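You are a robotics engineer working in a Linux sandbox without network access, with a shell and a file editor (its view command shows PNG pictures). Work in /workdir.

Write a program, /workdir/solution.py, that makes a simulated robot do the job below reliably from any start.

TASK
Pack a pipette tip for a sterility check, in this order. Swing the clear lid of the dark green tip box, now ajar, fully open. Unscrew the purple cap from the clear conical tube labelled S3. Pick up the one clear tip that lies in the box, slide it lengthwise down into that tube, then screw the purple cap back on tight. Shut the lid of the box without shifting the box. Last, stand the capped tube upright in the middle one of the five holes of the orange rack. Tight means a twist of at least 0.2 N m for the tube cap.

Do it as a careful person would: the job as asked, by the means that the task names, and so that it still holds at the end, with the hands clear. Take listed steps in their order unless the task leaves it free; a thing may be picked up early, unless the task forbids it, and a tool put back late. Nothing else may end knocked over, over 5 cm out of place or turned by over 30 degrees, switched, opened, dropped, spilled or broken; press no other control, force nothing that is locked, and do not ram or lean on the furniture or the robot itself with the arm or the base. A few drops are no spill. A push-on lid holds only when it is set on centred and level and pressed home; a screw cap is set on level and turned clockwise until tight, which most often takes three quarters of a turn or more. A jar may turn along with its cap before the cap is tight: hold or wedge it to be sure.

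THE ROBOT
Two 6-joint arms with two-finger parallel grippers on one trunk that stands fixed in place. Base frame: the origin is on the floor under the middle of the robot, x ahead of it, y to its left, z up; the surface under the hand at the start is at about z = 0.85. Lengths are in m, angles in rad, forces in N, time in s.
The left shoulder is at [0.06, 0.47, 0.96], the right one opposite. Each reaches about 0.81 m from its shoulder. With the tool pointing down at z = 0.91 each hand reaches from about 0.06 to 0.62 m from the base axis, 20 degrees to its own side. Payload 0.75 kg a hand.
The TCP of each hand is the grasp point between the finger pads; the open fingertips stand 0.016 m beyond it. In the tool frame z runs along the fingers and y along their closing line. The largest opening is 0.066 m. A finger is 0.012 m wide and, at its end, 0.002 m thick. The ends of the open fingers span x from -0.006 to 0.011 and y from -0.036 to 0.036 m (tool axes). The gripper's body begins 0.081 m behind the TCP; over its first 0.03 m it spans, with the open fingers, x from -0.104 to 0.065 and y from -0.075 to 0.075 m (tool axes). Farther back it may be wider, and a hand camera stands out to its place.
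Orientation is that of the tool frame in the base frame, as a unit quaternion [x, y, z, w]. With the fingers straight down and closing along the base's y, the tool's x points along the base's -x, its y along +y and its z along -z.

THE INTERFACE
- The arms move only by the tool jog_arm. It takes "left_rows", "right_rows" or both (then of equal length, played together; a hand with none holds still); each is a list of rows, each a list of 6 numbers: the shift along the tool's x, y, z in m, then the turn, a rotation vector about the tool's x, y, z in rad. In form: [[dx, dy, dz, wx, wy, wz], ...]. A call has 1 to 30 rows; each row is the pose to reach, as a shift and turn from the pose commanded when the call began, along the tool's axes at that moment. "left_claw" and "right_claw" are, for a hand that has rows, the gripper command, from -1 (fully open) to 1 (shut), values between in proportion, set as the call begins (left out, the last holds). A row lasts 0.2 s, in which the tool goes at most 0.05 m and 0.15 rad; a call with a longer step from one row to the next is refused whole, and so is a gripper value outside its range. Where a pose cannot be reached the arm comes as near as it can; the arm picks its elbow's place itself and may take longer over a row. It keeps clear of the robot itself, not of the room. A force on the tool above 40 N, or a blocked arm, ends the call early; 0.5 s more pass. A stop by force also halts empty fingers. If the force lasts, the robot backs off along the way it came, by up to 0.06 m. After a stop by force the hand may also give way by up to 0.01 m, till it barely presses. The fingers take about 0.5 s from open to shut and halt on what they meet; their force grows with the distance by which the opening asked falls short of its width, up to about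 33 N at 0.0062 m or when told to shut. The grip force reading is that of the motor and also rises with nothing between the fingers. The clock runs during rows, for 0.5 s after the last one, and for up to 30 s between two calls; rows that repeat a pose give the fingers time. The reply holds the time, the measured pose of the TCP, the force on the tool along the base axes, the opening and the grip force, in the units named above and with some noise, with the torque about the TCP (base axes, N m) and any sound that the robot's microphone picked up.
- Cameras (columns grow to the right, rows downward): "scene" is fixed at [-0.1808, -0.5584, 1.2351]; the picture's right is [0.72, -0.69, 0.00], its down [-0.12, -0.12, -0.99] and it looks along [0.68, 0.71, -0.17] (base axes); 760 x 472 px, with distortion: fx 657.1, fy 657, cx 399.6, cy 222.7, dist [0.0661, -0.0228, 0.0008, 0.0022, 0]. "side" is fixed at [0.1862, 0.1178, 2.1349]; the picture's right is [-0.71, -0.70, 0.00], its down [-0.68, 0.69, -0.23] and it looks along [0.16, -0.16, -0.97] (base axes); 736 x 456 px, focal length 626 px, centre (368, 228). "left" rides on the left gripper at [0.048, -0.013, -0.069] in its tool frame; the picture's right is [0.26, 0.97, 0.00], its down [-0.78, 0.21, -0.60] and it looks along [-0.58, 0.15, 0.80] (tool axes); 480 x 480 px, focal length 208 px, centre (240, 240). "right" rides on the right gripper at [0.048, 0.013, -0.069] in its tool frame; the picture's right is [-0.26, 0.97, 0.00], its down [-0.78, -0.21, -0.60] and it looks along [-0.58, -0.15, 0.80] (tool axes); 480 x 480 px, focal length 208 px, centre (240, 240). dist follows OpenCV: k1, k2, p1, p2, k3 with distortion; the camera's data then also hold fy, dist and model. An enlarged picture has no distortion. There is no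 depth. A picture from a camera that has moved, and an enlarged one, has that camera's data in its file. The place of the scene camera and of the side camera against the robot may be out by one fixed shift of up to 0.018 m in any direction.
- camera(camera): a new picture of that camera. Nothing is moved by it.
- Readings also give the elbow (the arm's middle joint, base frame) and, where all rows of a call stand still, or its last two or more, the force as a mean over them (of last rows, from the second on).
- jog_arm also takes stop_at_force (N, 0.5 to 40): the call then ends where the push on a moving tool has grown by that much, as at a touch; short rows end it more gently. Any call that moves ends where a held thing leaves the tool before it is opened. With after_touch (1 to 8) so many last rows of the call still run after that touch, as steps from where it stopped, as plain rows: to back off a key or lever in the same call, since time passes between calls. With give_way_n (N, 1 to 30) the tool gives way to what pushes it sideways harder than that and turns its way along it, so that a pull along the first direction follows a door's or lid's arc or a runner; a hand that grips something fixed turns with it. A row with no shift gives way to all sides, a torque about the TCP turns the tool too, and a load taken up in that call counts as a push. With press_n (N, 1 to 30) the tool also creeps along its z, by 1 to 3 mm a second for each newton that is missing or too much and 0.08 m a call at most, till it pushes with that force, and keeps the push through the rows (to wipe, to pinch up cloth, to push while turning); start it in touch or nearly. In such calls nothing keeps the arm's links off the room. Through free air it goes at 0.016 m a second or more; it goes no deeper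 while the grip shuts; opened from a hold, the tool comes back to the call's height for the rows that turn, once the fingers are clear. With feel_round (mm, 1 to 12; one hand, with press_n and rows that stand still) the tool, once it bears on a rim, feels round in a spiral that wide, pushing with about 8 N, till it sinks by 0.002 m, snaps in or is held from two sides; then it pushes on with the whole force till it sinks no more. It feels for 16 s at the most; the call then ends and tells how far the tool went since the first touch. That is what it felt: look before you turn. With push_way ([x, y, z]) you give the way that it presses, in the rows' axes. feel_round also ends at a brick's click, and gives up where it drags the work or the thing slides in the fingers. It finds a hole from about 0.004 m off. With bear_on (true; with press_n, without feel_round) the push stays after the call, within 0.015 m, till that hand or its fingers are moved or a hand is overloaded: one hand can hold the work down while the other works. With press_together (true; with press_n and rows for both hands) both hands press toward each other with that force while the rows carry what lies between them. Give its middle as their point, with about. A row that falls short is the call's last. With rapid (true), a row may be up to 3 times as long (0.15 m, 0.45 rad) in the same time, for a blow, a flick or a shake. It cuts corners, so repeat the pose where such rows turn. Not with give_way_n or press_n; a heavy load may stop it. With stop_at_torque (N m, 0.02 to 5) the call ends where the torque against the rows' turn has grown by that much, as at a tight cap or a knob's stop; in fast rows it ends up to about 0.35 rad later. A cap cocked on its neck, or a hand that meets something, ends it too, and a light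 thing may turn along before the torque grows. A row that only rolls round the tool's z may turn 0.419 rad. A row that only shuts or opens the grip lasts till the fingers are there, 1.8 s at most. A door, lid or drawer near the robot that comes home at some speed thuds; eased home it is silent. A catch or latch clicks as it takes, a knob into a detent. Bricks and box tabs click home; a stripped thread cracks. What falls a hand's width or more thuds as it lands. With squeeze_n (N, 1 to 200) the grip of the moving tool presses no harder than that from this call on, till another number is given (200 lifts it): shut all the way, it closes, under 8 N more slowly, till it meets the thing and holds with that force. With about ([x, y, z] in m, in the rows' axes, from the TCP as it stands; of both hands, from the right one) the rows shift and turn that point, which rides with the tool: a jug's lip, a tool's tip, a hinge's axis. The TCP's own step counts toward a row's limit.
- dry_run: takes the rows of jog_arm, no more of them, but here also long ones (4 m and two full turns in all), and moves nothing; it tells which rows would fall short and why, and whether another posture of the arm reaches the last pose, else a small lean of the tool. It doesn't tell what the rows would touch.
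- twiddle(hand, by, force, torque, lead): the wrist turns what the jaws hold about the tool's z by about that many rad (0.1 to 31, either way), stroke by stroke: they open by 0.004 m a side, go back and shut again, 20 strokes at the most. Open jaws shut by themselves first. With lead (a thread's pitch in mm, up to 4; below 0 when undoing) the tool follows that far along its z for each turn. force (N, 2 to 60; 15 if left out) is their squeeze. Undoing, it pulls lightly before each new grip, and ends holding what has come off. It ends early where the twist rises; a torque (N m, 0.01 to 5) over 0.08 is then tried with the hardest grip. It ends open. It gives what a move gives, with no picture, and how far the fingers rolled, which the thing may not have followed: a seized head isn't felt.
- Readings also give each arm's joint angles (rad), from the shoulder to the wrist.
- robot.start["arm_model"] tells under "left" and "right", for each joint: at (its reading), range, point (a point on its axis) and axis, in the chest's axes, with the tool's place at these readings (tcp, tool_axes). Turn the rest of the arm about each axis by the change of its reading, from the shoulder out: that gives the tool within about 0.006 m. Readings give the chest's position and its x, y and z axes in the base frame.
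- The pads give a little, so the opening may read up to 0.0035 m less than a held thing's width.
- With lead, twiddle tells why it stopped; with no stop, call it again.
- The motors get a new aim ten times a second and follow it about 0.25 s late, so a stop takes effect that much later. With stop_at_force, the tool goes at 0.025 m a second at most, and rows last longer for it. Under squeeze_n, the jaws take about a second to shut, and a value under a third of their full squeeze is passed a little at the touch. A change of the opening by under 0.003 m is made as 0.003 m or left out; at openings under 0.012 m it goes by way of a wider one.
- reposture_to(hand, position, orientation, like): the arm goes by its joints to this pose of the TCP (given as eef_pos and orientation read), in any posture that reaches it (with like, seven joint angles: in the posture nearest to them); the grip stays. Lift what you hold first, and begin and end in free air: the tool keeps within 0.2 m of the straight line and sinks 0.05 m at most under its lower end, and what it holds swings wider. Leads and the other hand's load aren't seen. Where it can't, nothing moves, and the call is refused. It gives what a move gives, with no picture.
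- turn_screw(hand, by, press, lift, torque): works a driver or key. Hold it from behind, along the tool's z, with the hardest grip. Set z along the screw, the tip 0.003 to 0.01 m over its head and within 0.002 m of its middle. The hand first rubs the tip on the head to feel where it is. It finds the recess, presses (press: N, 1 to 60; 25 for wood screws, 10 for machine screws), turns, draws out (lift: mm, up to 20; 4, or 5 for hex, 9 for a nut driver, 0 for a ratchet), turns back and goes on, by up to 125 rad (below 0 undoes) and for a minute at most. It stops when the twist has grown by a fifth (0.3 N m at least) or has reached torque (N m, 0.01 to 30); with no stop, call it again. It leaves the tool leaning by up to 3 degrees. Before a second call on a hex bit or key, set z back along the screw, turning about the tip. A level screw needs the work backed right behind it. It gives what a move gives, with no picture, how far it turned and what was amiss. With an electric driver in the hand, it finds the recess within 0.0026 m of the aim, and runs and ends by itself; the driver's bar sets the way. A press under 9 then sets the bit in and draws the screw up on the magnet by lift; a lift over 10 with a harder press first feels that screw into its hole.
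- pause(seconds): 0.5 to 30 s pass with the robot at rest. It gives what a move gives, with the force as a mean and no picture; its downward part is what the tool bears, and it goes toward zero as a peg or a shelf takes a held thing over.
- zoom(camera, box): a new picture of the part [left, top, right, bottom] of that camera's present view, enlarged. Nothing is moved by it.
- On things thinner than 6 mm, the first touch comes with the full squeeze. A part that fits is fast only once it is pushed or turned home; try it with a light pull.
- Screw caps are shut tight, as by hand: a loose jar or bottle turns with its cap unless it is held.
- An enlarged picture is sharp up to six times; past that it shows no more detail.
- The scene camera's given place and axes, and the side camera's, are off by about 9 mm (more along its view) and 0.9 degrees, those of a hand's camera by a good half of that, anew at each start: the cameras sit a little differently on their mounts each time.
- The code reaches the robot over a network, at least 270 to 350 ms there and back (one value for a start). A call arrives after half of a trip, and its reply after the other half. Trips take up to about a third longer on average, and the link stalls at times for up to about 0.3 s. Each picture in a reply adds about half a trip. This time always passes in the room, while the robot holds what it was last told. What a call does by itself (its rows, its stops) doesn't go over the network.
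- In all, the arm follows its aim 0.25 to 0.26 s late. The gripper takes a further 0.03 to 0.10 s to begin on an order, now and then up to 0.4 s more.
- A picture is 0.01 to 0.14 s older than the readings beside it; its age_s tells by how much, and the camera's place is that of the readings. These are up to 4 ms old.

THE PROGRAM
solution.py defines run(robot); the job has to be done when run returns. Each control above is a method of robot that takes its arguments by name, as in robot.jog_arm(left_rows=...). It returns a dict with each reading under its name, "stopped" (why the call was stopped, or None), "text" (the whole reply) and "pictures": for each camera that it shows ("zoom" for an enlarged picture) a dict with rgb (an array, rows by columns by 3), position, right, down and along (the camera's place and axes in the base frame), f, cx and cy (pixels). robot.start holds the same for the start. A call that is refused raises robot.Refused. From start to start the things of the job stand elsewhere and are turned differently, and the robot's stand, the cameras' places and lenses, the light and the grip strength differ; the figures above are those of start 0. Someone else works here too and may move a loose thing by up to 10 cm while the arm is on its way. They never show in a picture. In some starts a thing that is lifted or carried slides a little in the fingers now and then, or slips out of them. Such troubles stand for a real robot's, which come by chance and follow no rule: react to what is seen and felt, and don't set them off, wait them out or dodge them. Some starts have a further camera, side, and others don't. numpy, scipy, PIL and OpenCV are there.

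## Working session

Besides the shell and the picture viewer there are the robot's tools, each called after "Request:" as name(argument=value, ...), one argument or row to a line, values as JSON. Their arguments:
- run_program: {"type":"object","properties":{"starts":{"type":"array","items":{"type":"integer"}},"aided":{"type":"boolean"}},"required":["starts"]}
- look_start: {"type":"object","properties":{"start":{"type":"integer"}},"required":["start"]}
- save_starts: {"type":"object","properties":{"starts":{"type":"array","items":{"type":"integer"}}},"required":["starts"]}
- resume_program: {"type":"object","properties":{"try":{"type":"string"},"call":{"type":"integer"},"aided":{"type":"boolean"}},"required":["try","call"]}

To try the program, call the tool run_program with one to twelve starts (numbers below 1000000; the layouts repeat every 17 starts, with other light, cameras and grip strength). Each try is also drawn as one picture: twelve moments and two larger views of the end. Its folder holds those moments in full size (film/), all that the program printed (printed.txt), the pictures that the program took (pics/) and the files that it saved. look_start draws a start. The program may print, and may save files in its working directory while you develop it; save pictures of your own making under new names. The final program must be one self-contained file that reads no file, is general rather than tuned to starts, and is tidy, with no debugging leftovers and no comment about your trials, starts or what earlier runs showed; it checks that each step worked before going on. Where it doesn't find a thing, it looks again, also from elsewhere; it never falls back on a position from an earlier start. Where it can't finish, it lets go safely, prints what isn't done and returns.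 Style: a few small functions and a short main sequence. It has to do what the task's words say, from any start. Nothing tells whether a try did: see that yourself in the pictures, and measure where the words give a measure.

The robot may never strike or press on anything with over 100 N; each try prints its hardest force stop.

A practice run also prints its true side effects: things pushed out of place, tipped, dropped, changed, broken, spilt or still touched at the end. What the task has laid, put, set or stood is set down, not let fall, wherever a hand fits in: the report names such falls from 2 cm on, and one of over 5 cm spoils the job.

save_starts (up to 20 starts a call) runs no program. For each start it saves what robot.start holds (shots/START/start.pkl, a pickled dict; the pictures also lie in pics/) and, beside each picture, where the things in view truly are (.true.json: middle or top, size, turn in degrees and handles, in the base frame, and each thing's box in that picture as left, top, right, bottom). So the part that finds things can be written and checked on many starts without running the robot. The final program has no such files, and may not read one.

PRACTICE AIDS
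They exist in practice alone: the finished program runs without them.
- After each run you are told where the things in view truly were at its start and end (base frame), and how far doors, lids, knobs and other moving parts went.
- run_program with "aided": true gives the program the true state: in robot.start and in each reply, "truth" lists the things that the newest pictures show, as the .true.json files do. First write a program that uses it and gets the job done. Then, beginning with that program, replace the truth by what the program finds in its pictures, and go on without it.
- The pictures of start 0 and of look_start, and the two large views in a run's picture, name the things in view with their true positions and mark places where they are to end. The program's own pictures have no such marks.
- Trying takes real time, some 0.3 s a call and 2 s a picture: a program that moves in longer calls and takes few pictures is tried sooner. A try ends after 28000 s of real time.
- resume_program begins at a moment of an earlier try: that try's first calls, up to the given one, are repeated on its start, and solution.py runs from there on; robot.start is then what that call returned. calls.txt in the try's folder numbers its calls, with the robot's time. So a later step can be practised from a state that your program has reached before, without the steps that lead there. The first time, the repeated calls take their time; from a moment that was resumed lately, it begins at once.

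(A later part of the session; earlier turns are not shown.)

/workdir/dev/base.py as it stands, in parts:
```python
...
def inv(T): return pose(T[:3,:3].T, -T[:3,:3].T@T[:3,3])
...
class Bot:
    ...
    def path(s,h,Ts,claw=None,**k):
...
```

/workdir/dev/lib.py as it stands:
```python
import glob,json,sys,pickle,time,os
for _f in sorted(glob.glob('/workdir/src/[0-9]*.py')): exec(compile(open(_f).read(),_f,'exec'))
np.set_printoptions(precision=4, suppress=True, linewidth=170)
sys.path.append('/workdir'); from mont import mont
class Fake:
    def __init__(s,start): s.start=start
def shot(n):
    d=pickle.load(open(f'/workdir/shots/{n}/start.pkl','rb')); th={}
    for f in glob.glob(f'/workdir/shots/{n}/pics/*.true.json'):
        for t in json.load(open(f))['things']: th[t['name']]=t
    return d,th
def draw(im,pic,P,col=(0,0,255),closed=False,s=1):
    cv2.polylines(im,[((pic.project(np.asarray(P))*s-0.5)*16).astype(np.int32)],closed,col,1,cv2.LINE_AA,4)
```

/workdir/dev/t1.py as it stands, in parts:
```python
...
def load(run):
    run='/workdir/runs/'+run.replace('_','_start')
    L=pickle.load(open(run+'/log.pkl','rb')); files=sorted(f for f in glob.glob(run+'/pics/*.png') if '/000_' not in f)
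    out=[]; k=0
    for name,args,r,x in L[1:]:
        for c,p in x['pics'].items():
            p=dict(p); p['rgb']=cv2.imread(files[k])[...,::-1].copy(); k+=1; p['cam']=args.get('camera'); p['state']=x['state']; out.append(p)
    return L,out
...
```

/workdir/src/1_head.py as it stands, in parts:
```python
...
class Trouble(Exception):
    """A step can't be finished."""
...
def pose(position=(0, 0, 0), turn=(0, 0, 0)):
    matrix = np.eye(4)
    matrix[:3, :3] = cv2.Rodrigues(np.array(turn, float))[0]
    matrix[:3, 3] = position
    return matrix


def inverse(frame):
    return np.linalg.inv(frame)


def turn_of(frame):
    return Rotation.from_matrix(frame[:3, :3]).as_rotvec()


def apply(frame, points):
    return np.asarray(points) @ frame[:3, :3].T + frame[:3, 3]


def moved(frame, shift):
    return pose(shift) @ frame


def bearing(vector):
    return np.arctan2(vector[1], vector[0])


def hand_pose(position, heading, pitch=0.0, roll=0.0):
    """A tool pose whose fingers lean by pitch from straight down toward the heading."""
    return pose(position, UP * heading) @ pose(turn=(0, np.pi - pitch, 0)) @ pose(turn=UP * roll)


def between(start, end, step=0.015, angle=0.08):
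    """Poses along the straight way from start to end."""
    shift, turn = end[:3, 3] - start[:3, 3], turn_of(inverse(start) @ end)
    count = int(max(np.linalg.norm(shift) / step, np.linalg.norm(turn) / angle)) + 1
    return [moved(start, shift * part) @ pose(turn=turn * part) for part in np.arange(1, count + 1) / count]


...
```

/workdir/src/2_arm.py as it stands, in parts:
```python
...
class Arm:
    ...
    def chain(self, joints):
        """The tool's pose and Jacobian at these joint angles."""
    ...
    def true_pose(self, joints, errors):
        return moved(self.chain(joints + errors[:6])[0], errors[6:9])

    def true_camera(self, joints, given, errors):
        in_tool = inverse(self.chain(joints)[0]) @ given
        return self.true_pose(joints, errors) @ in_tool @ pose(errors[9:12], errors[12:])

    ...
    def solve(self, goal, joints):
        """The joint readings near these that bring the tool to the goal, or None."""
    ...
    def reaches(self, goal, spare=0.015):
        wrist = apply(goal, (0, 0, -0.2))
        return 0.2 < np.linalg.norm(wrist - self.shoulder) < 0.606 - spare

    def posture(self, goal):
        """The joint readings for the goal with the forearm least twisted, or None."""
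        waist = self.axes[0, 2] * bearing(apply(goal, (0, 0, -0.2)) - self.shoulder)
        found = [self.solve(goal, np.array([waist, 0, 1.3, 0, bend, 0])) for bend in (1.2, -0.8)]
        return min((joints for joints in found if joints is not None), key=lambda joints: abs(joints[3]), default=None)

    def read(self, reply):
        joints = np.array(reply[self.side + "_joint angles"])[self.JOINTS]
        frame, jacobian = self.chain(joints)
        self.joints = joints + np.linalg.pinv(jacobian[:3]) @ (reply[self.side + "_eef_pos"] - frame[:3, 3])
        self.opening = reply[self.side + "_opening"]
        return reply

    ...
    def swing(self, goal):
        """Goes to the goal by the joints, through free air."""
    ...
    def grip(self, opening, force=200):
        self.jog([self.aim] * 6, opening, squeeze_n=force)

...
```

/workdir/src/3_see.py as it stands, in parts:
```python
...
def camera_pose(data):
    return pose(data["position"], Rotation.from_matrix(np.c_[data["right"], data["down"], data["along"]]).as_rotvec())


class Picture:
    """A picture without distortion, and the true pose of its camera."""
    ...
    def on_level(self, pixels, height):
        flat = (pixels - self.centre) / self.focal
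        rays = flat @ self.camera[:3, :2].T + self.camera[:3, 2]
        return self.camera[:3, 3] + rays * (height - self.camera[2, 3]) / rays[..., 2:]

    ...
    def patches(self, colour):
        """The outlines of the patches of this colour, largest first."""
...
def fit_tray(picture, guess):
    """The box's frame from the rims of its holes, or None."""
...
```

```bash
cd /workdir && cat > src/4_cal.py <<'E'
# ---------------------------------------------------------------- calibration

def viewpoint(arm, target, swerve=0, pitch=10, roll=0, distance=0.18):
    """A pose that aims the fingers at the target from the arm's side, leaning as much as the reach asks."""
    heading = bearing(target - arm.shoulder) + radians(swerve)
    for lean in range(pitch, 80, 3):
        goal = hand_pose(target, heading, radians(lean), radians(roll)) @ pose((0, 0, -distance))
        if arm.reaches(goal):
            return goal
    raise Trouble(f"the {arm.side} hand can't get a view of {np.round(target, 2)}")


def fit_errors(arm, views, box, box_known):
    """The arm's errors and the box's frame that explain these views, and each view's misfit in mm."""
    def box_at(v):
        return moved(box, v[15:18]) @ pose(turn=UP * v[18])

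    def misfit(v):
        gaps = [inverse(box_at(v)) @ arm.true_camera(joints, given, v[:15]) @ seen for joints, given, seen in views]
        return np.r_[np.ravel([np.r_[gap[:3, 3] * 1000, turn_of(gap) * 150] for gap in gaps]), 0.5 * v / sizes]

    sizes = np.r_[arm.ERROR_SIZES, [1e-4 if box_known else 1.0] * 4]
    fit = optimize.least_squares(misfit, np.r_[arm.errors, np.zeros(4)], loss="soft_l1", x_scale=0.01)
    return fit.x[:15], box_at(fit.x), abs(fit.fun[:-19]).reshape(-1, 6).max(1)


E
cat > dev/t2.py <<'E'
exec(open('/workdir/dev/lib.py').read())
d,th=shot(0); rob=Fake(d)
def evalv(side,B,views,work):
    a=Arm(rob,side); Q=[]
    for v in views:
        g=viewpoint(a,B,*v); q=a.posture(g); Q.append(q)
        if q is None: print('no',v); return
    box=pose(B)
    def obs(v):
        o=[]
        for q in Q:
            C0=a.chain(q)[0]@a.mount; seen=inverse(C0)@box
            gap=inverse(moved(box,v[15:18])@pose(turn=UP*v[18]))@a.true_camera(q,C0,v[:15])@seen
            o+=list(np.r_[gap[:3,3]*1000,turn_of(gap)*150]/0.4)
        return np.r_[o,v/np.r_[a.ERROR_SIZES,[1]*4]]
    def jac(f): return np.array([(f(e*1e-5)-f(e*0))/1e-5 for e in np.eye(19)]).T
    Jm=jac(obs); cov=np.linalg.inv(Jm.T@Jm); s=''
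    for W in work:
        q=a.posture(W); ql=a.posture(W@pose((0,0,-0.08))); Cl=a.chain(ql)[0]@a.mount
        def f(v):
            T=a.true_pose(q,v[:15]); C=a.true_camera(ql,Cl,v[:15]); p=apply(C@inverse(Cl),W[:3,3])
            return np.r_[(T[:3,3]-B-v[15:18])*1000,(T[:3,3]-p)*1000,np.degrees(turn_of(T[:3,:3]@W[:3,:3].T))-np.degrees(v[18])*UP]
        G=jac(f); sd=np.sqrt(np.diag(G@cov@G.T)); s+=' | '+' '.join('%.1f'%x for x in sd[:3])+', '+' '.join('%.1f'%x for x in sd[3:6])+', '+' '.join('%.2f'%x for x in sd[6:])
    print(side,len(views),s); return np.array(Q)
r=radians
for B in(np.array([0.42,-0.15,0.94]),np.array([0.52,-0.05,0.94])):
  WR=[hand_pose((0.33,-0.05,0.96),r(57)),hand_pose((0.33,-0.05,0.975),r(57),r(90))]
  WL=[hand_pose((0.33,-0.05,0.925),r(-62),r(85)),hand_pose((0.46,0.11,0.97),r(-42),r(25))]
  for V in([(0,10,0),(-40,35,60),(40,35,-60),(0,10,90),(0,10,-90)],
         [(0,10,0),(-40,35,60),(40,35,-60),(0,10,90),(0,10,-90),(0,60,0,0.25)],
         [(0,10,0),(-40,35,-60),(40,35,60),(0,10,90,0.12),(0,10,-90,0.12),(0,60,0,0.25)],
         [(0,10,0),(-40,45,-30),(40,45,30),(0,10,120),(0,10,-120)],
         [(0,10,0,0.12),(-20,60,-30,0.28),(20,60,30,0.28),(0,10,110),(0,10,-110)],
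         [(0,10,0,0.12),(-20,60,-30,0.28),(20,60,30,0.28),(0,10,110),(0,10,-110),(0,62,0,0.18)],
         ):
    Q=evalv('right',B,V,WR)
    try: Q2=evalv('left',B,V,WL)
    except Trouble as e: print(e)
  print(Q,Q2,sep='\n')
E
python3 dev/t2.py
```

```text
right 5  | 3.5 3.2 0.9, 0.3 0.3 1.1, 0.07 0.06 0.40 | 3.6 3.3 1.3, 0.6 0.9 0.3, 0.25 0.37 0.23
left 5  | 3.6 3.4 1.4, 0.7 1.4 0.3, 0.20 0.37 0.17 | 9.1 1.7 1.4, 0.6 0.5 1.2, 0.14 0.13 0.37
right 6  | 3.5 3.2 0.7, 0.3 0.3 0.7, 0.06 0.06 0.40 | 3.6 3.3 1.0, 0.4 0.5 0.2, 0.23 0.35 0.18
left 6  | 3.5 3.3 0.8, 0.4 0.7 0.3, 0.20 0.36 0.15 | 9.1 1.5 0.7, 0.3 0.3 0.8, 0.14 0.13 0.37
right 6  | 3.5 3.2 0.6, 0.3 0.3 0.6, 0.07 0.06 0.40 | 3.5 3.3 0.9, 0.4 0.5 0.2, 0.24 0.35 0.15
left 6  | 3.5 3.3 0.7, 0.4 0.6 0.2, 0.20 0.36 0.13 | 9.1 1.5 0.6, 0.4 0.3 0.7, 0.14 0.13 0.37
right 5  | 3.5 3.2 0.8, 0.3 0.3 0.9, 0.06 0.05 0.40 | 3.6 3.2 1.1, 0.5 0.8 0.3, 0.24 0.36 0.17
left 5  | 3.6 3.4 1.3, 0.7 1.3 0.3, 0.20 0.36 0.15 | 9.1 1.7 1.3, 0.6 0.6 1.0, 0.14 0.13 0.37
right 5  | 3.5 3.2 0.6, 0.3 0.3 0.7, 0.06 0.04 0.40 | 3.5 3.2 0.8, 0.4 0.6 0.2, 0.23 0.35 0.13
left 5  | 3.6 3.4 1.5, 0.8 1.4 0.3, 0.20 0.36 0.12 | 9.1 1.7 1.3, 0.6 0.6 1.6, 0.14 0.13 0.37
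right 6  | 3.5 3.2 0.5, 0.3 0.3 0.5, 0.05 0.04 0.40 | 3.5 3.2 0.6, 0.3 0.4 0.2, 0.23 0.34 0.12
left 6  | 3.5 3.3 1.0, 0.5 0.9 0.3, 0.20 0.36 0.11 | 9.1 1.6 0.8, 0.4 0.4 1.0, 0.14 0.13 0.37
[[ 0.7266  0.2315  1.2844 -0.0001  1.4521 -0.0007]
 [ 1.7259 -0.6172  2.3868 -1.0784  1.2813  1.1118]
 [-0.2726 -0.6175  2.387   1.0782  1.281  -1.1132]
 [ 0.7262  0.2262  1.0924  0.0007  1.6484  1.9188]
 [ 0.7267  0.2258  1.0929 -0.0009  1.6482 -1.9206]
 [ 0.7268 -0.6304  2.6099 -0.0038  0.0809  0.0029]]
[[ 1.0447  0.6361  0.8362  0.0001  1.0244 -0.0008]
 [ 0.6341  0.0237  1.8118  1.0797  0.7428 -0.8638]
 [ 1.4552  0.0239  1.812  -1.0798  0.7427  0.8625]
 [ 1.0448  0.5817  0.7301 -0.0008  1.2362 -1.9203]
 [ 1.0443  0.5822  0.7292  0.0011  1.2367  1.9184]
 [ 1.0447  0.1717  1.8362 -0.0007  0.0525 -0.    ]]
right 5  | 0.9 6.7 1.3, 0.3 0.3 1.5, 0.07 0.07 0.40 | 1.2 6.7 1.8, 0.9 1.3 0.4, 0.24 0.37 0.25
left 5  | 1.2 6.7 1.5, 0.8 1.5 0.3, 0.20 0.37 0.18 | 5.6 2.2 1.5, 0.6 0.6 1.2, 0.14 0.13 0.37
right 6  | 0.4 6.6 0.8, 0.3 0.3 0.9, 0.06 0.06 0.40 | 0.8 6.7 1.0, 0.5 0.7 0.3, 0.23 0.35 0.19
left 6  | 0.7 6.7 0.8, 0.4 0.7 0.3, 0.20 0.36 0.16 | 5.6 2.2 0.7, 0.3 0.3 0.8, 0.14 0.13 0.37
right 6  | 0.4 6.6 0.7, 0.3 0.3 0.8, 0.07 0.06 0.40 | 0.7 6.7 0.9, 0.4 0.6 0.2, 0.24 0.35 0.16
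left 6  | 0.6 6.7 0.8, 0.4 0.6 0.2, 0.20 0.36 0.13 | 5.6 2.2 0.6, 0.4 0.3 0.7, 0.14 0.13 0.36
right 5  | 0.7 6.6 0.9, 0.3 0.3 1.2, 0.07 0.06 0.40 | 0.9 6.7 1.3, 0.7 1.0 0.3, 0.24 0.35 0.17
left 5  | 1.1 6.7 1.4, 0.8 1.4 0.3, 0.20 0.37 0.16 | 5.6 2.2 1.4, 0.7 0.6 1.1, 0.14 0.13 0.37
right 5  | 0.5 6.6 1.0, 0.3 0.3 1.1, 0.07 0.05 0.40 | 0.7 6.7 1.2, 0.6 0.9 0.2, 0.23 0.35 0.13
left 5  | 0.8 6.7 1.4, 0.7 1.3 0.3, 0.20 0.36 0.12 | 5.6 2.3 1.2, 0.6 0.5 1.4, 0.14 0.13 0.37
right 6  | 0.4 6.6 0.7, 0.2 0.3 0.8, 0.06 0.05 0.40 | 0.5 6.7 0.8, 0.5 0.7 0.2, 0.23 0.34 0.12
left 6  | 0.6 6.7 0.9, 0.5 0.8 0.3, 0.20 0.36 0.11 | 5.6 2.2 0.8, 0.4 0.4 1.0, 0.14 0.13 0.37
[[ 0.7399  0.6554  0.6429 -0.0001  1.5126 -0.0008]
 [ 1.2884 -0.2446  2.1048 -1.1223  0.8503  0.9769]
 [ 0.1916 -0.2448  2.105   1.1221  0.8499 -0.9784]
 [ 0.7395  0.5052  0.7317  0.0008  1.5206  1.9188]
 [ 0.74    0.5046  0.7327 -0.0009  1.5201 -1.9205]
 [ 0.7399 -0.111   2.192   0.0057 -0.0206 -0.0066]]
[[ 0.8465  0.6837  0.6886  0.0001  1.2292 -0.0008]
 [ 0.409  -0.0416  1.89    1.0976  0.7599 -0.8982]
 [ 1.284  -0.0414  1.8902 -1.0976  0.7598  0.8968]
 [ 0.8467  0.563   0.7257 -0.0008  1.3116 -1.9203]
 [ 0.8462  0.5635  0.7248  0.001   1.3121  1.9184]
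 [ 0.8465  0.1045  1.9283 -0.0015  0.0276  0.0007]]
```

```bash
cd /workdir && cat >> src/4_cal.py <<'E'
def calibrate(arm, box, box_known):
    """Finds the arm's errors from views of the tray, and gives the box's frame."""
    views = []
    for view in [(0, 10, 0), (0, 10, 90), (-40, 35, 60), (-25, 58, 20, 0.25), (40, 35, -60), (0, 10, -90)] * 2:
        arm.swing(viewpoint(arm, box[:3, 3], *view))
        picture = arm.look(box[:3, 3], 0.10 if len(views) < 2 else 0.08)
        seen = fit_tray(picture, box[:3, 3])
        if seen is None:
            continue
        views.append((arm.joints, camera_pose(picture.data), inverse(picture.camera) @ seen))
        arm.errors, box, misfits = fit_errors(arm, views, box, box_known)
        if len(views) >= 6 and np.median(misfits) < 1.5:
            return box
    raise Trouble(f"the {arm.side} arm's views of the tip box don't agree")


E
cat > src/6_job.py <<'E'
# ---------------------------------------------------------------- the job

class Job:
    """The two arms, and where the things were last seen."""

    def __init__(self, robot):
        self.left, self.right = Arm(robot, "left"), Arm(robot, "right")
        self.box = self.rack = self.tube = self.cap = None

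    @property
    def bench(self):
        return self.box[2, 3] - TRAY_HEIGHT


def rest(arm):
    """Takes the hand out of the way, to its own side."""
    arm.swing(hand_pose(arm.shoulder * (1, 0.85, 1) + (0.2, 0, 0.2), -np.sign(arm.shoulder[1]) * 0.3))


def on_bench(point):
    return 0.15 < point[0] < 0.7 and abs(point[1]) < 0.42


def search(arm, spot):
    """The first thing that spot finds in a picture, from here or from other places over the bench."""
    side = np.sign(arm.shoulder[1])
    for place in [None, (0.36, 0.12 * side, 1.17), (0.33, -0.02 * side, 1.2), (0.42, 0.25 * side, 1.17), (0.24, 0.2 * side, 1.2)]:
        if place is not None:
            arm.swing(hand_pose(place, bearing(place - arm.shoulder), radians(20)))
        found = spot(arm.look())
        if found is not None:
            return found
    return None


def find_box(arm):
    def spot(picture):
        for outline in picture.patches(GREEN)[:4]:
            guess = picture.on_level(outline.mean(0), 0.9) + (0.035, 0, 0.04)
            box = fit_tray(arm.look(guess, 0.13), guess) if on_bench(guess) else None
            if box is not None:
                return pose(box[:3, 3], UP * bearing(box[:, 0]))
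        return None

    box = search(arm, spot)
    if box is None:
        raise Trouble("the tip box isn't to be seen")
    return box


def survey(job):
    rest(job.left)
    job.box = calibrate(job.right, find_box(job.right), False)
    rest(job.right)
    calibrate(job.left, job.box, True)
    rest(job.left)


def on_lid(angle, out, up, aside=0.0):
    """A point of the lid in the box's frame: out from the hinge and up from the lid's rim."""
    cos, sin = np.cos(angle), np.sin(angle)
    return HINGE + np.stack(np.broadcast_arrays(up * sin - out * cos, aside, out * sin + up * cos), -1)


def push_lid(job, points, headings, pitch, contact):
    """Leads the contact point of the shut fingers through these points of the box's frame."""
    arm = job.right
    for heading in headings:
        poses = [job.box @ hand_pose(point, radians(heading), radians(pitch)) @ pose(-np.array(contact)) for point in points]
        if all(arm.reaches(goal) for goal in poses):
            break
    arm.swing(moved(poses[0], UP * 0.06))
    arm.grip(0)
    arm.go(poses[0])
    arm.go(poses[1], 0.002, 0.01)
    arm.follow([step for start, end in zip(poses[1:-2], poses[2:-1]) for step in between(start, end, 0.006)])
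    arm.go(poses[-2], 0.0015)
    arm.go(poses[-1], 0.01)
    arm.go(moved(poses[-1], UP * 0.06), 0.01)
    arm.grip(0.066)


def swing_lid_open(job, angle):
    """Lifts the lid's front rim on the flank of the fingers, then pushes the inside of its top."""
    along, across, aside = np.array([1, 0, -1]) / 2 ** 0.5, np.array([1, 0, 1]) / 2 ** 0.5, -0.033
    lift = [on_lid(a, LID_DEPTH, 0, aside) + along * 0.012 for a in np.arange(angle, max(angle + 0.01, radians(66)), 0.1)]
    push = [on_lid(a, 0.065, LID_HEIGHT - 0.002, aside) for a in np.linspace(max(angle, radians(85)), LID_OPEN, 6)]
    entry = lift[0] - across * 0.006
    push_lid(job, [entry - along * 0.04, entry, *lift, *push, push[-1] - along * 0.07 - across * 0.006],
             (0, 10, 20, 30), 45, (-0.004, 0, FINGER_END))


def swing_lid_shut(job, angle):
    """Reaches behind the lid from the side, sweeps it over and presses it down."""
    angles = np.linspace(angle, 0, 16)
    lead = np.interp(angles, (0.3, LID_OPEN), (0, 0.02))
    sweep = list(on_lid(angles, 0.082, LID_HEIGHT + lead, -0.04))
    entry = on_lid(angle, 0.082, LID_HEIGHT + lead[0] + 0.014, -0.04)
    push_lid(job, [entry + UP * 0.05, entry, *sweep, sweep[-1] + UP * 0.04], (65, 55, 45), 58, (0.009, 0, FINGER_END))


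E
cat > dev/wrap.py <<'E'
# ================= development hooks
import pickle, glob, time, traceback
np.set_printoptions(precision=4, suppress=True, linewidth=170)
class Spy:
    def __init__(s, robot):
        s.r=robot; s.start=robot.start; s.Refused=robot.Refused; s.n=0; s.log=[]; s.looks=[]; s.last=robot.start; s.truth={}; s.take(robot.start)
    def take(s,r):
        for t in r.get('truth',[]): s.truth[t['name']]=t
    def __getattr__(s,name):
        def f(**k):
            try: r=getattr(s.r,name)(**k)
            except s.Refused as e: print('REFUSED',name,e); raise
            s.n+=1; s.take(r)
            if 'left_eef_pos' in r: s.last=r
            s.log.append((s.n,name,k,{a:b for a,b in r.items() if a not in('pictures','truth')}))
            if r.get('stopped') or name in('twiddle',) or 'press_n' in k: print('  #%d %s'%(s.n,name),r['text'].split('clock')[0].strip()[:500])
            return r
        return f
_look=Arm.look
def look(self,*a,**k):
    p=_look(self,*a,**k); S=self.robot
    S.looks.append(dict(n=S.n,side=self.side,data={a:b for a,b in p.data.items() if a!='rgb'},camera=p.camera,tool=self.pose,joints=self.joints,errors=self.errors,opening=self.opening,truth=dict(S.truth),tag=[f.name for f in traceback.extract_stack()[-5:-1]],job={k:v for k,v in vars(JOB).items() if not isinstance(v,Arm)}))
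    return p
Arm.look=look
_follow=Arm.follow
def follow(self,poses,**k):
    q0=self.joints; s0=self.sag; r=_follow(self,poses,**k); g=self.solve(poses[-1],self.joints)
    self.robot.log.append((self.robot.n,'follow',{},dict(side=self.side,q0=q0,sag=s0,goal=g,q=self.joints,rows=len(poses),miss=(self.pose[:3,3]-poses[-1][:3,3])*1000,prev=self.solve(poses[-2],g) if len(poses)>1 else q0)))
    return r
Arm.follow=follow
_fit=fit_errors
def fit_errors(arm,views,box,known):
    e,b,m=_fit(arm,views,box,known)
    if len(views)>=6: print('  cal',arm.side,np.degrees(e[:6]).round(1),(e[6:12]*1000).round(1),np.degrees(e[12:]).round(1),'box',b[:3,3],'%.1f'%np.degrees(bearing(b[:,0])),'misfit',m.round(1))
    return e,b,m
def T(name,key='centre'): return JOB.left.robot.truth.get(name,{}).get(key)
def key_of(r): return (round(r['clock'],1),tuple(r['left_eef_pos']),tuple(r['right_eef_pos']))
def checkpoint(name):
    S=JOB.left.robot; r=S.pause(seconds=0.5); JOB.left.read(r); JOB.right.read(r)
    st={k:({a:b for a,b in vars(v).items() if a!='robot'} if isinstance(v,Arm) else v) for k,v in vars(JOB).items()}
    pickle.dump(dict(key=key_of(r),name=name,state=st,n=S.n),open('ck_%s.pkl'%name,'wb'))
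    print('== %s: call %d t=%.0f'%(name,S.n,r['clock']),'lid',T('tip box lid','now'),'box',T('tip box'),T('tip box','yaw'),'tube',T('sample tube'),T('sample tube','tilt'),'cap',T('tube cap'),'tip',T('fresh pipette tip'))
def drive(robot,steps):
    global JOB
    S=Spy(robot); first=0
    if robot.start['clock']>0:
        def gap(c): k=key_of(robot.start); return abs(c['key'][0]-k[0])*0.001+np.abs(np.subtract(c['key'][1:],k[1:])).max()
        c=min((pickle.load(open(f,'rb')) for f in sorted(glob.glob('/workdir/runs/*/ck_*.pkl'))[::-1]),key=gap); print('resume',c['name'],gap(c))
        JOB=Job.__new__(Job); S.n=c['n']
        for k,v in c['state'].items():
            if k in('left','right'): a=Arm.__new__(Arm); vars(a).update(v); a.robot=S; v=a
            setattr(JOB,k,v)
        first=[f.__name__ for f in steps].index(c['name'])+1
    else: JOB=Job(S)
    try:
        for f in steps[first:]:
            f(JOB); checkpoint(f.__name__)
    except Exception: traceback.print_exc(file=__import__('sys').stdout)
    finally: pickle.dump(dict(log=S.log,looks=S.looks),open('log.pkl','wb'))
E
cat > dev/x1.py <<'E'
def t_open(job):
    a=job.right; B=job.box[:3,3]
    a.swing(viewpoint(a,B,-30,35,0)); a.look(B,0.11)
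    swing_lid_open(job,radians(29.8))
def t_pics(job):
    a=job.right; B=job.box[:3,3]
    a.swing(viewpoint(a,B,-30,35,0)); a.look(B,0.13); a.look(B,0.08)
    a.swing(viewpoint(a,B,30,45,0)); a.look(B+(0.03,0,0.02),0.11)
    P=B+(-0.021,-0.03,0)
    for d in(0.14,0.08):
        for p in range(0,40,5):
            g=hand_pose(P,radians(90),radians(p))@pose((0,0,-d))
            if a.reaches(g): break
        a.swing(g); a.look(P,0.08)
    a.look()
    a.swing(viewpoint(a,B,0,10,0))
def t_shut(job):
    a=job.right; B=job.box[:3,3]
    swing_lid_shut(job,LID_OPEN)
    a.swing(viewpoint(a,B,30,45,0)); a.look(B+(0.03,0,0.02),0.11)
    a.swing(viewpoint(a,B,-30,35,0)); a.look(B,0.11)
    rest(a)
def t_rack(job):
    a=job.left; R=job.box[:3,3]+(0.043,0.26,-0.035)
    a.swing(viewpoint(a,R,0,10,0,0.22)); a.look(); a.look(R,0.14); a.look(R,0.07)
    C=np.array(T('tube cap'))
    a.swing(viewpoint(a,C,0,10,0,0.14)); a.look(C,0.04)
    rest(a)
def run(robot): drive(robot,[survey,t_open,t_pics,t_shut,t_rack])
E
cat > b.sh <<'E'
#!/bin/bash
cd /workdir; if [ -z "$1" ]; then cat src/[0-9]*.py > solution.py; else cat src/[0-9]*.py dev/wrap.py dev/$1.py > solution.py; fi; python3 -m py_compile solution.py && echo built
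E
chmod +x b.sh; ./b.sh x1
```

```text
built
```

Request:
run_program(
  starts=[4,14],
  aided=true,
)

```text
start 4: the program ran to its end; ended at 153 s after 91 calls; force stops 2, the hardest at 40 N; side effects: tip box was pushed out of place; picture: runs/007_start4/film.png
truly, at the start (base frame, m): tip box lid middle [0.437, -0.2, 0.972], turned to 29.8 degrees (shut 0.0, open 115.0); sample tube middle [0.322, -0.029, 0.906], turned -161.0 degrees; fresh pipette tip middle [0.399, -0.244, 0.943], turned 8.0 degrees; tube cap middle [0.322, -0.029, 0.96], turned -161.0 degrees; tip box middle [0.42, -0.2, 0.895], turned -90.0 degrees; dispensing stand middle [0.41, 0.675, 0.98], turned -90.0 degrees; sample pot cap middle [0.569, -0.146, 0.901], turned -90.0 degrees; sample pot middle [0.569, -0.146, 0.877], turned -90.0 degrees; pipette plunger middle [0.59, -0.5, 1.096], slid to -0.0 (shut 0.0, open 0.014); hand pipette middle [0.59, -0.5, 0.985], turned -90.0 degrees; glass vial middle [0.62, -0.061, 0.943], turned -77.0 degrees; tube rack middle [0.463, 0.06, 0.877], turned -90.0 degrees; carboy cap middle [0.704, 0.667, 1.034], turned -90.0 degrees; glass vial middle [0.62, -0.045, 0.943], turned -64.0 degrees
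truly, at the end (base frame, m): tip box lid middle [0.43, -0.193, 0.963], turned to 115.0 degrees (shut 0.0, open 115.0); sample tube middle [0.322, -0.029, 0.906], turned -161.0 degrees; fresh pipette tip middle [0.359, -0.196, 0.943], turned 157.0 degrees; sample pot cap middle [0.569, -0.146, 0.901], turned -90.0 degrees; sample pot middle [0.569, -0.146, 0.877], turned -90.0 degrees; glass bottle middle [0.664, -0.126, 0.921], turned -86.0 degrees; glass vial middle [0.62, -0.061, 0.943], turned -77.0 degrees; glass vial middle [0.62, -0.045, 0.943], turned -64.0 degrees; glass vial middle [0.62, -0.029, 0.943], turned -101.0 degrees; glass vial middle [0.62, -0.013, 0.943], turned -88.0 degrees; bottle cap middle [0.775, -0.212, 0.862], turned -90.0 degrees; tip box middle [0.348, -0.151, 0.895], turned -117.0 degrees; glass vial middle [0.641, -0.013, 0.943], turned -85.0 degrees; hand pipette middle [0.59, -0.5, 0.985], turned -90.0 degrees; glass vial middle [0.661, -0.013, 0.943], turned -82.0 degrees; glass vial middle [0.62, 0.004, 0.943], turned -75.0 degrees
truly, parts that move: tip box lid turns from 0 (shut) to 115 (open) degrees: 29.8 at the start, 29.8 to 115 on the way, 115 at the end; pipette plunger slides from 0 (shut) to 14 (open) mm: -0 at the start, -0 to -0 on the way, -0 at the end; tip drawer slides from 0 (shut) to 380 (open) mm: 0 at the start, 0 to 0 on the way, 0 at the end
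  cal right [ 0.  -0.2  0.1  4.8  1.4  0.3] [-0.  -0.   0.   6.3  1.6  2.9] [ 0.2 -0.2 -0.2] box [ 0.4073 -0.186   0.9384] 1.2 misfit [0.3 0.6 0.3 0.6 0.6 0.1]
  #34 reposture_to 
  cal left [ 0.5 -0.  -0.6 -5.2 -1.3 -2.3] [-30.6   0.7  -7.1  -5.5   0.8  -2.7] [-0.5 -0.5 -0.2] box [ 0.4074 -0.186   0.9384] 1.2 misfit [0.3 0.4 0.3 0.3 0.4 0.5]
== survey: call 45 t=72 lid 29.8 box [0.42, -0.2, 0.895] -90.0 tube [0.322, -0.029, 0.906] 0 cap [0.322, -0.029, 0.96] tip [0.399, -0.244, 0.943]
== t_open: call 64 t=112 lid 112.5 box [0.423, -0.2, 0.895] -88.0 tube [0.322, -0.029, 0.906] 0 cap [0.322, -0.029, 0.96] tip [0.403, -0.245, 0.943]
== t_pics: call 81 t=134 lid 112.5 box [0.423, -0.2, 0.895] -88.0 tube [0.322, -0.029, 0.906] 0 cap [0.322, -0.029, 0.96] tip [0.403, -0.245, 0.943]
  #91 jog_arm 
Traceback (most recent call last):
  File "solution.py", line 550, in drive
    f(JOB); checkpoint(f.__name__)
    ~^^^^^
  File "solution.py", line 571, in t_shut
    swing_lid_shut(job,LID_OPEN)
    ~~~~~~~~~~~~~~^^^^^^^^^^^^^^
  File "solution.py", line 491, in swing_lid_shut
    push_lid(job, [entry + UP * 0.05, entry, *sweep, sweep[-1] + UP * 0.04], (65, 55, 45), 58, (0.009, 0, FINGER_END))
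    ~~~~~~~~^^^^^^^^^^^^^^^^^^^^^^^^^^^^^^^^^^^^^^^^^^^^^^^^^^^^^^^^^^^^^^^^^^^^^^^^^^^^^^^^^^^^^^^^^^^^^^^^^^^^^^^^^^
  File "solution.py", line 467, in push_lid
    arm.go(poses[1], 0.002, 0.01)
    ~~~~~~^^^^^^^^^^^^^^^^^^^^^^^
  File "solution.py", line 185, in go
    self.follow(between(self.pose, goal, step))
    ~~~~~~~~~~~^^^^^^^^^^^^^^^^^^^^^^^^^^^^^^^^
  File "solution.py", line 520, in follow
    q0=self.joints; s0=self.sag; r=_follow(self,poses,**k); g=self.solve(poses[-1],self.joints)
                                   ~~~~~~~^^^^^^^^^^^^^^^^
  File "solution.py", line 179, in follow
    raise Trouble(f"the {self.side} arm was stopped: {reply['stopped']}")
<run_path>.Trouble: the right arm was stopped: stopped in row 3 (right hand): the force on the tool passed its limit at 40 N (the readings are from after the stop); the commanded pose is now the measured one

start 14: the program ran to its end; ended at 212 s after 124 calls; force stops 0; side effects: tip box tipped; sample on the floor; sample/cap on the floor; tip box was pushed out of place; picture: runs/007_start14/film.png
truly, at the start (base frame, m): tip box lid middle [0.537, -0.05, 0.972], turned to 29.8 degrees (shut 0.0, open 115.0); sample tube middle [0.397, 0.027, 0.906], turned 141.0 degrees; fresh pipette tip middle [0.499, -0.094, 0.943], turned 8.0 degrees; tube rack hole 3 top [0.563, 0.21, 0.854], turned -90.0 degrees; tube cap middle [0.397, 0.027, 0.96], turned 141.0 degrees; tip box middle [0.52, -0.05, 0.895], turned -90.0 degrees; tube rack middle [0.563, 0.21, 0.877], turned -90.0 degrees
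truly, at the end (base frame, m): tip box lid middle [0.572, -0.069, 0.864], turned to 114.3 degrees (shut 0.0, open 115.0); sample tube middle [0.225, 0.268, 0.015], turned -1.0 degrees; fresh pipette tip middle [0.569, -0.112, 0.877], turned -177.0 degrees; tube rack hole 3 top [0.563, 0.21, 0.854], turned -90.0 degrees; pipette plunger middle [0.69, -0.35, 1.096], slid to -0.0 (shut 0.0, open 0.014); tube rack middle [0.563, 0.21, 0.877], turned -90.0 degrees; hand pipette middle [0.69, -0.35, 0.985], turned -90.0 degrees
truly, parts that move: tip box lid turns from 0 (shut) to 115 (open) degrees: 29.8 at the start, 29.8 to 115 on the way, 114.3 at the end; pipette plunger slides from 0 (shut) to 14 (open) mm: -0 at the start, -0 to -0 on the way, -0 at the end; tip drawer slides from 0 (shut) to 380 (open) mm: 0 at the start, 0 to 0 on the way, 0 at the end
  cal right [-0.  -0.3  0.   4.6  3.  -2.6] [ 0.   0.  -0.  -2.9  2.4  0.7] [0.  0.1 0. ] box [ 0.4974 -0.0335  0.94  ] 1.7 misfit [0.3 0.5 0.5 0.3 0.3 0.2]
  cal left [-1.9 -0.4 -0.   1.7  0.8 -2.9] [-31.7   6.   -2.6  -4.6  -2.6   8.8] [ 0.4 -0.1  0. ] box [ 0.4975 -0.0335  0.94  ] 1.7 misfit [0.2 0.2 0.3 0.3 0.2 0.2]
== survey: call 54 t=83 lid 29.8 box [0.52, -0.05, 0.895] -90.0 tube [0.397, 0.027, 0.906] 0 cap [0.397, 0.027, 0.96] tip [0.499, -0.094, 0.943]
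== t_open: call 76 t=127 lid 114.8 box [0.524, -0.049, 0.895] -88.0 tube [0.397, 0.027, 0.906] 0 cap [0.397, 0.027, 0.96] tip [0.504, -0.094, 0.943]
== t_pics: call 93 t=147 lid 114.8 box [0.524, -0.049, 0.895] -88.0 tube [0.397, 0.027, 0.906] 0 cap [0.397, 0.027, 0.96] tip [0.504, -0.094, 0.943]
== t_shut: call 124 t=212 lid 114.3 box [0.473, -0.038, 0.912] -107.0 tube [0.225, 0.268, 0.015] 88 cap [0.397, 0.027, 0.96] tip [0.569, -0.112, 0.877]
Traceback (most recent call last):
  File "solution.py", line 550, in drive
    f(JOB); checkpoint(f.__name__)
    ~^^^^^
  File "solution.py", line 577, in t_rack
    a.swing(viewpoint(a,R,0,10,0,0.22)); a.look(); a.look(R,0.14); a.look(R,0.07)
    ~~~~~~~^^^^^^^^^^^^^^^^^^^^^^^^^^^^
  File "solution.py", line 194, in swing
    raise Trouble(f"the {self.side} arm can't reach that far")
<run_path>.Trouble: the left arm can't reach that far
```

View /workdir/runs/007_start4/film.png

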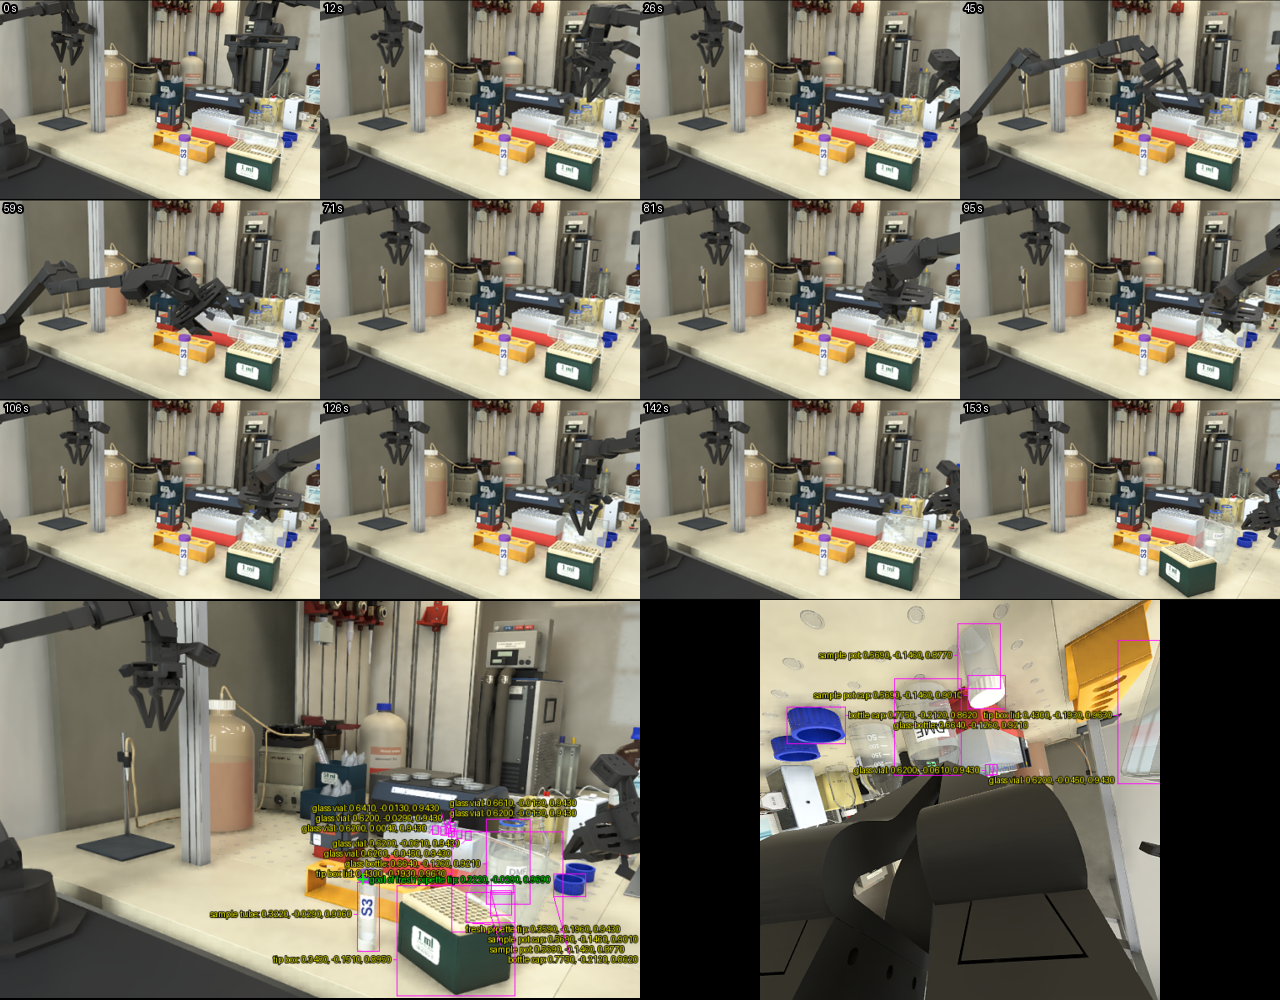

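```bash
cd /workdir && cat >> dev/lib.py <<'E'
def load(run):
    run='/workdir/runs/'+run.replace('_','_start'); D=pickle.load(open(run+'/log.pkl','rb'))
    files={int(os.path.basename(f).split('_')[0]):f for f in glob.glob(run+'/pics/*zoom*.png')}; fs=[files[k] for k in sorted(files)]
    for l,f in zip(D['looks'],fs[len(fs)-len(D['looks']):]):
        l['file']=f; l['pic']=Picture(dict(l['data'],rgb=cv2.imread(f)[...,::-1].copy()),l['camera'])
    return D['log'],D['looks']
def bgr(l,s=1): 
    im=l['pic'].rgb[...,::-1].copy(); im=cv2.resize(im,None,fx=s,fy=s,interpolation=cv2.INTER_CUBIC); cv2.putText(im,'%d %s'%(l['n'],l['tag'][-1]),(4,14),0,0.5,(0,0,255),1); return im
E
cat > dev/t3.py <<'E'
exec(open('/workdir/dev/lib.py').read())
for run in sys.argv[1:]:
    L,looks=load(run); print(run)
    for n,name,k,r in L:
        if name=='follow': print(n,r['rows'],'dq',np.degrees(r['goal']-r['q0']).round(1),'miss',np.degrees(r['goal']-r['q']).round(2),r['miss'].round(1))
        if name=='reposture_to' and r['stopped']: print(n,r['stopped'])
E
python3 dev/t3.py 007_4 007_14; ls runs/007_start4/film runs/007_start4/pics
```

```text
007_4
34 stopped (left hand): the force on the tool passed its limit at 40 N (the readings are from after the stop); the commanded pose is now the measured one
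52 4 dq [ 0.1  3.7  8.1 -6.8 -8.  11.2] miss [ 0.11 -0.03 -0.26 -0.4   0.21  0.31] [-0.9 -0.9 -2.5]
53 4 dq [-4.7  5.4 -0.  -4.4 -6.6  3. ] miss [-0.27 -0.05 -0.39  0.1  -0.22 -0.37] [-2.1 -1.  -2.4]
54 1 dq [-0.3 -0.  -0.4  0.1 -0.2 -0.4] miss [ 0.21 -0.02  0.25 -0.43  0.17  0.43] [0.8 0.5 0.6]
56 33 dq [-16.5  15.  -21.3   8.3  -7.3 -21.4] miss [-0.07 -0.27 -0.02  0.24 -0.14 -0.06] [-0.1 -0.1 -2.3]
57 1 dq [-0.1 -0.3 -0.   0.2 -0.1 -0.1] miss [-0.02 -0.32  0.06  0.38  0.18 -0.4 ] [ 0.9  0.7 -1.7]
58 1 dq [-0.  -0.3  0.1  0.4  0.2 -0.4] miss [-0.04 -0.17 -0.08  0.26  0.15 -0.17] [ 0.1  0.4 -1.5]
59 1 dq [-0.  -0.2 -0.1  0.3  0.2 -0.2] miss [ 0.04 -0.03 -0.03 -0.05 -0.27 -0.17] [-0.2 -1.3 -0.8]
60 1 dq [ 0.  -0.  -0.  -0.1 -0.3 -0.2] miss [ 0.15 -0.03  0.   -0.56  0.34  0.75] [ 0.2  0.4 -0.7]
61 5 dq [  5.7 -10.2   4.1   2.1   8.3  -0.2] miss [-0.15  0.37  0.42 -0.15 -0.58 -0.29] [-0.5  0.1  4.9]
62 4 dq [-0.1 -2.  -8.5  6.1  8.  -9.9] miss [ 0.08  0.47 -1.07  0.67  0.52 -0.2 ] [-0.9 -3.  -2. ]
85 4 dq [  0.    1.9   7.8   6.9  -5.3 -11.2] miss [ 0.08 -0.24 -0.4   0.16  0.05 -0.1 ] [-0.6 -1.2 -5.2]
86 1 dq [ 0.1 -0.2 -0.4  0.2  0.1 -0.1] miss [-0.09 -0.17 -0.4   0.05  0.16  0.3 ] [-1.   0.3 -4.3]
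87 1 dq [-0.1 -0.2 -0.4  0.   0.2  0.3] miss [ 0.01 -0.16  0.16  0.05  0.03 -0.33] [ 0.9 -0.  -0.5]
88 5 dq [  0.    3.2   5.2   6.5  -3.5 -10.3] miss [ 0.36  0.88  0.9  -1.03 -0.01 -0.01] [ 5.3 -1.3 16.3]
89 2 dq [ 0.4  0.9  0.9 -1.  -0.  -0. ] miss [ 0.43  0.97  0.61 -1.14  0.32 -0.41] [ 5.5 -2.7 15.4]
90 2 dq [ 0.4  1.   0.6 -1.1  0.3 -0.4] miss [ 0.42  1.05  0.53 -0.75  0.13 -0.41] [ 4.2 -2.7 14.7]
007_14
61 4 dq [ 0.   1.6  8.2 -4.2 -7.4  8.3] miss [ 0.05 -0.66  0.08 -0.24  0.12  0.15] [ 0.2  0.8 -6.1]
62 1 dq [ 0.  -0.7  0.1 -0.2  0.1  0.1] miss [ 0.04 -0.31 -0.54  0.15  0.11 -0.25] [-0.3 -1.6 -5.9]
63 1 dq [ 0.  -0.3 -0.5  0.1  0.1 -0.3] miss [-0.02 -0.27  0.09  0.06 -0.1  -0.25] [ 0.2  0.2 -1.9]
64 4 dq [-3.   4.2 -1.4 -0.8 -4.2 -0.1] miss [-0.11  0.87  0.07 -0.15 -0.04  0.6 ] [-1.1  0.7  8.5]
65 1 dq [-0.1  0.9  0.1 -0.1 -0.   0.6] miss [ 0.05  0.15 -0.1  -0.03  0.07 -0.21] [ 0.1 -0.4  0.8]
67 33 dq [-11.6  20.5 -37.9  11.5   5.8 -24.3] miss [ 0.06 -0.87  0.14 -0.17  0.26  0.25] [ 0.9  0.9 -8.9]
68 1 dq [ 0.1 -0.9  0.1 -0.2  0.3  0.3] miss [ 0.05 -0.51 -0.51  0.29 -0.03 -0.55] [ 0.  -1.9 -8.9]
69 1 dq [ 0.1 -0.5 -0.5  0.3 -0.  -0.6] miss [ 0.02 -0.07 -0.24 -0.18  0.28  0.24] [-0.2  0.5 -2.4]
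70 1 dq [ 0.  -0.1 -0.2 -0.2  0.3  0.2] miss [ 0.03  0.23 -0.17  0.11 -0.11 -0.16] [-0.1 -1.2  1.5]
71 1 dq [ 0.   0.2 -0.1  0.1 -0.1 -0.2] miss [-0.11  0.26  0.69 -0.28 -0.39  0.42] [-0.8  1.5  6.7]
72 1 dq [-0.1  0.3  0.7 -0.3 -0.4  0.4] miss [-0.08  0.28  0.62  0.   -0.53  0.02] [-0.4  0.2  6.8]
73 5 dq [  4.1 -11.   12.3  -2.    1.5   4.1] miss [-0.02 -0.41 -0.67  0.4   0.34 -0.61] [ 0.1 -0.4 -7.8]
74 5 dq [ -0.    1.6 -15.7   3.6  11.   -8.8] miss [ 0.08  0.6   0.36 -0.58 -0.12  0.76] [-1.3 -0.5  7.6]
97 4 dq [  0.1  -4.2  18.2   7.1 -12.3 -10.8] miss [ 0.05 -1.57 -0.55  0.26  0.15 -0.11] [  1.7  -0.6 -23.4]
98 2 dq [ 0.1 -1.6 -0.5  0.3  0.2 -0.1] miss [-0.03 -0.14  0.18 -0.25 -0.12  0.29] [-0.3  1.  -0.2]
99 5 dq [-0.   0.8  8.1  6.7 -6.8 -8.8] miss [ 0.37  1.57  0.51 -0.12  0.5  -0.85] [ 4.  -3.9 24. ]
100 3 dq [ 0.4  1.6  0.5 -0.1  0.5 -0.9] miss [ 0.37  1.63  0.35 -0.53  0.17 -0.17] [ 2.5 -3.3 23.6]
101 3 dq [ 0.4  1.6  0.4 -0.5  0.2 -0.2] miss [ 0.22  1.62  0.23 -0.53  0.47 -0.17] [ 2.1 -2.1 23. ]
102 3 dq [ 0.2  1.6  0.2 -0.5  0.5 -0.2] miss [-1.01 -2.98 -0.92  1.76 -1.18  0.58] [-11.8   7.1 -47.5]
103 5 dq [-1.  -3.  -0.9  1.8 -1.2  0.6] miss [ 0.13 -1.05 -0.14 -0.54  0.11  0.35] [  1.   -0.7 -12.9]
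105 46 dq [ 11.3 -29.1  50.5  34.9 -20.7 -34.1] miss [ 0.08  1.06 -0.17  0.74  0.25 -0.94] [ 0.2 -2.   8.4]
106 1 dq [ 0.1  1.1 -0.2  0.7  0.2 -0.9] miss [ 0.07  0.65  0.29 -0.7  -0.26  1.18] [0.8 0.9 9.1]
107 1 dq [ 0.1  0.6  0.3 -0.7 -0.3  1.2] miss [-0.07  0.57  0.44  0.92  0.1  -1.01] [0.9 1.  8.1]
108 1 dq [-0.1  0.6  0.4  0.9  0.1 -1. ] miss [ 0.    0.58  0.31  0.05 -0.02 -0.61] [0.8 0.7 7.9]
109 1 dq [ 0.   0.6  0.3  0.  -0.  -0.6] miss [-0.11  0.64  0.06 -1.67  0.32  1.01] [0.7 0.9 8. ]
110 1 dq [-0.1  0.6  0.1 -1.7  0.3  1. ] miss [ 0.06  0.74  0.06 -0.28 -0.04  0.36] [ 0.4 -0.3  7.8]
111 3 dq [  0.1  -2.7  -3.5 -22.    2.5  23.1] miss [-0.08 -2.27 -1.18  0.99 -0.17  0.19] [ -3.7  -2.1 -31.8]
112 3 dq [-0.1 -2.3 -1.2  1.  -0.2  0.2] miss [-0.07 -1.07  0.06  0.64  0.07 -0.95] [  0.7   0.7 -10.4]
113 1 dq [-0.1 -1.1  0.1  0.7  0.1 -1. ] miss [ 0.34  0.01  0.07 -0.49 -0.44  0.47] [ 1.1 -1.3  0.5]
114 4 dq [  0.3  -3.5  -7.1 -20.7   6.9  22.2] miss [-0.21  0.26 -0.02  0.36 -0.02 -0.36] [-1.7  0.8  2. ]
runs/007_start4/film:
00_0s.png
01_12s.png
02_26s.png
03_45s.png
04_59s.png
05_71s.png
06_81s.png
07_95s.png
08_106s.png
09_126s.png
10_142s.png
11_153s.png

runs/007_start4/pics:
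000_left.json
000_left.png
000_right.json
000_right.png
000_scene.json
000_scene.png
000_side.json
000_side.png
003_zoom.json
003_zoom.png
004_zoom.json
004_zoom.png
008_zoom.json
008_zoom.png
012_zoom.json
012_zoom.png
015_zoom.json
015_zoom.png
019_zoom.json
019_zoom.png
023_zoom.json
023_zoom.png
027_zoom.json
027_zoom.png
033_zoom.json
033_zoom.png
037_zoom.json
037_zoom.png
040_zoom.json
040_zoom.png
044_zoom.json
044_zoom.png
048_zoom.json
048_zoom.png
052_zoom.json
052_zoom.png
059_zoom.json
059_zoom.png
085_zoom.json
085_zoom.png
086_zoom.json
086_zoom.png
090_zoom.json
090_zoom.png
093_zoom.json
093_zoom.png
097_zoom.json
097_zoom.png
098_zoom.json
098_zoom.png
```

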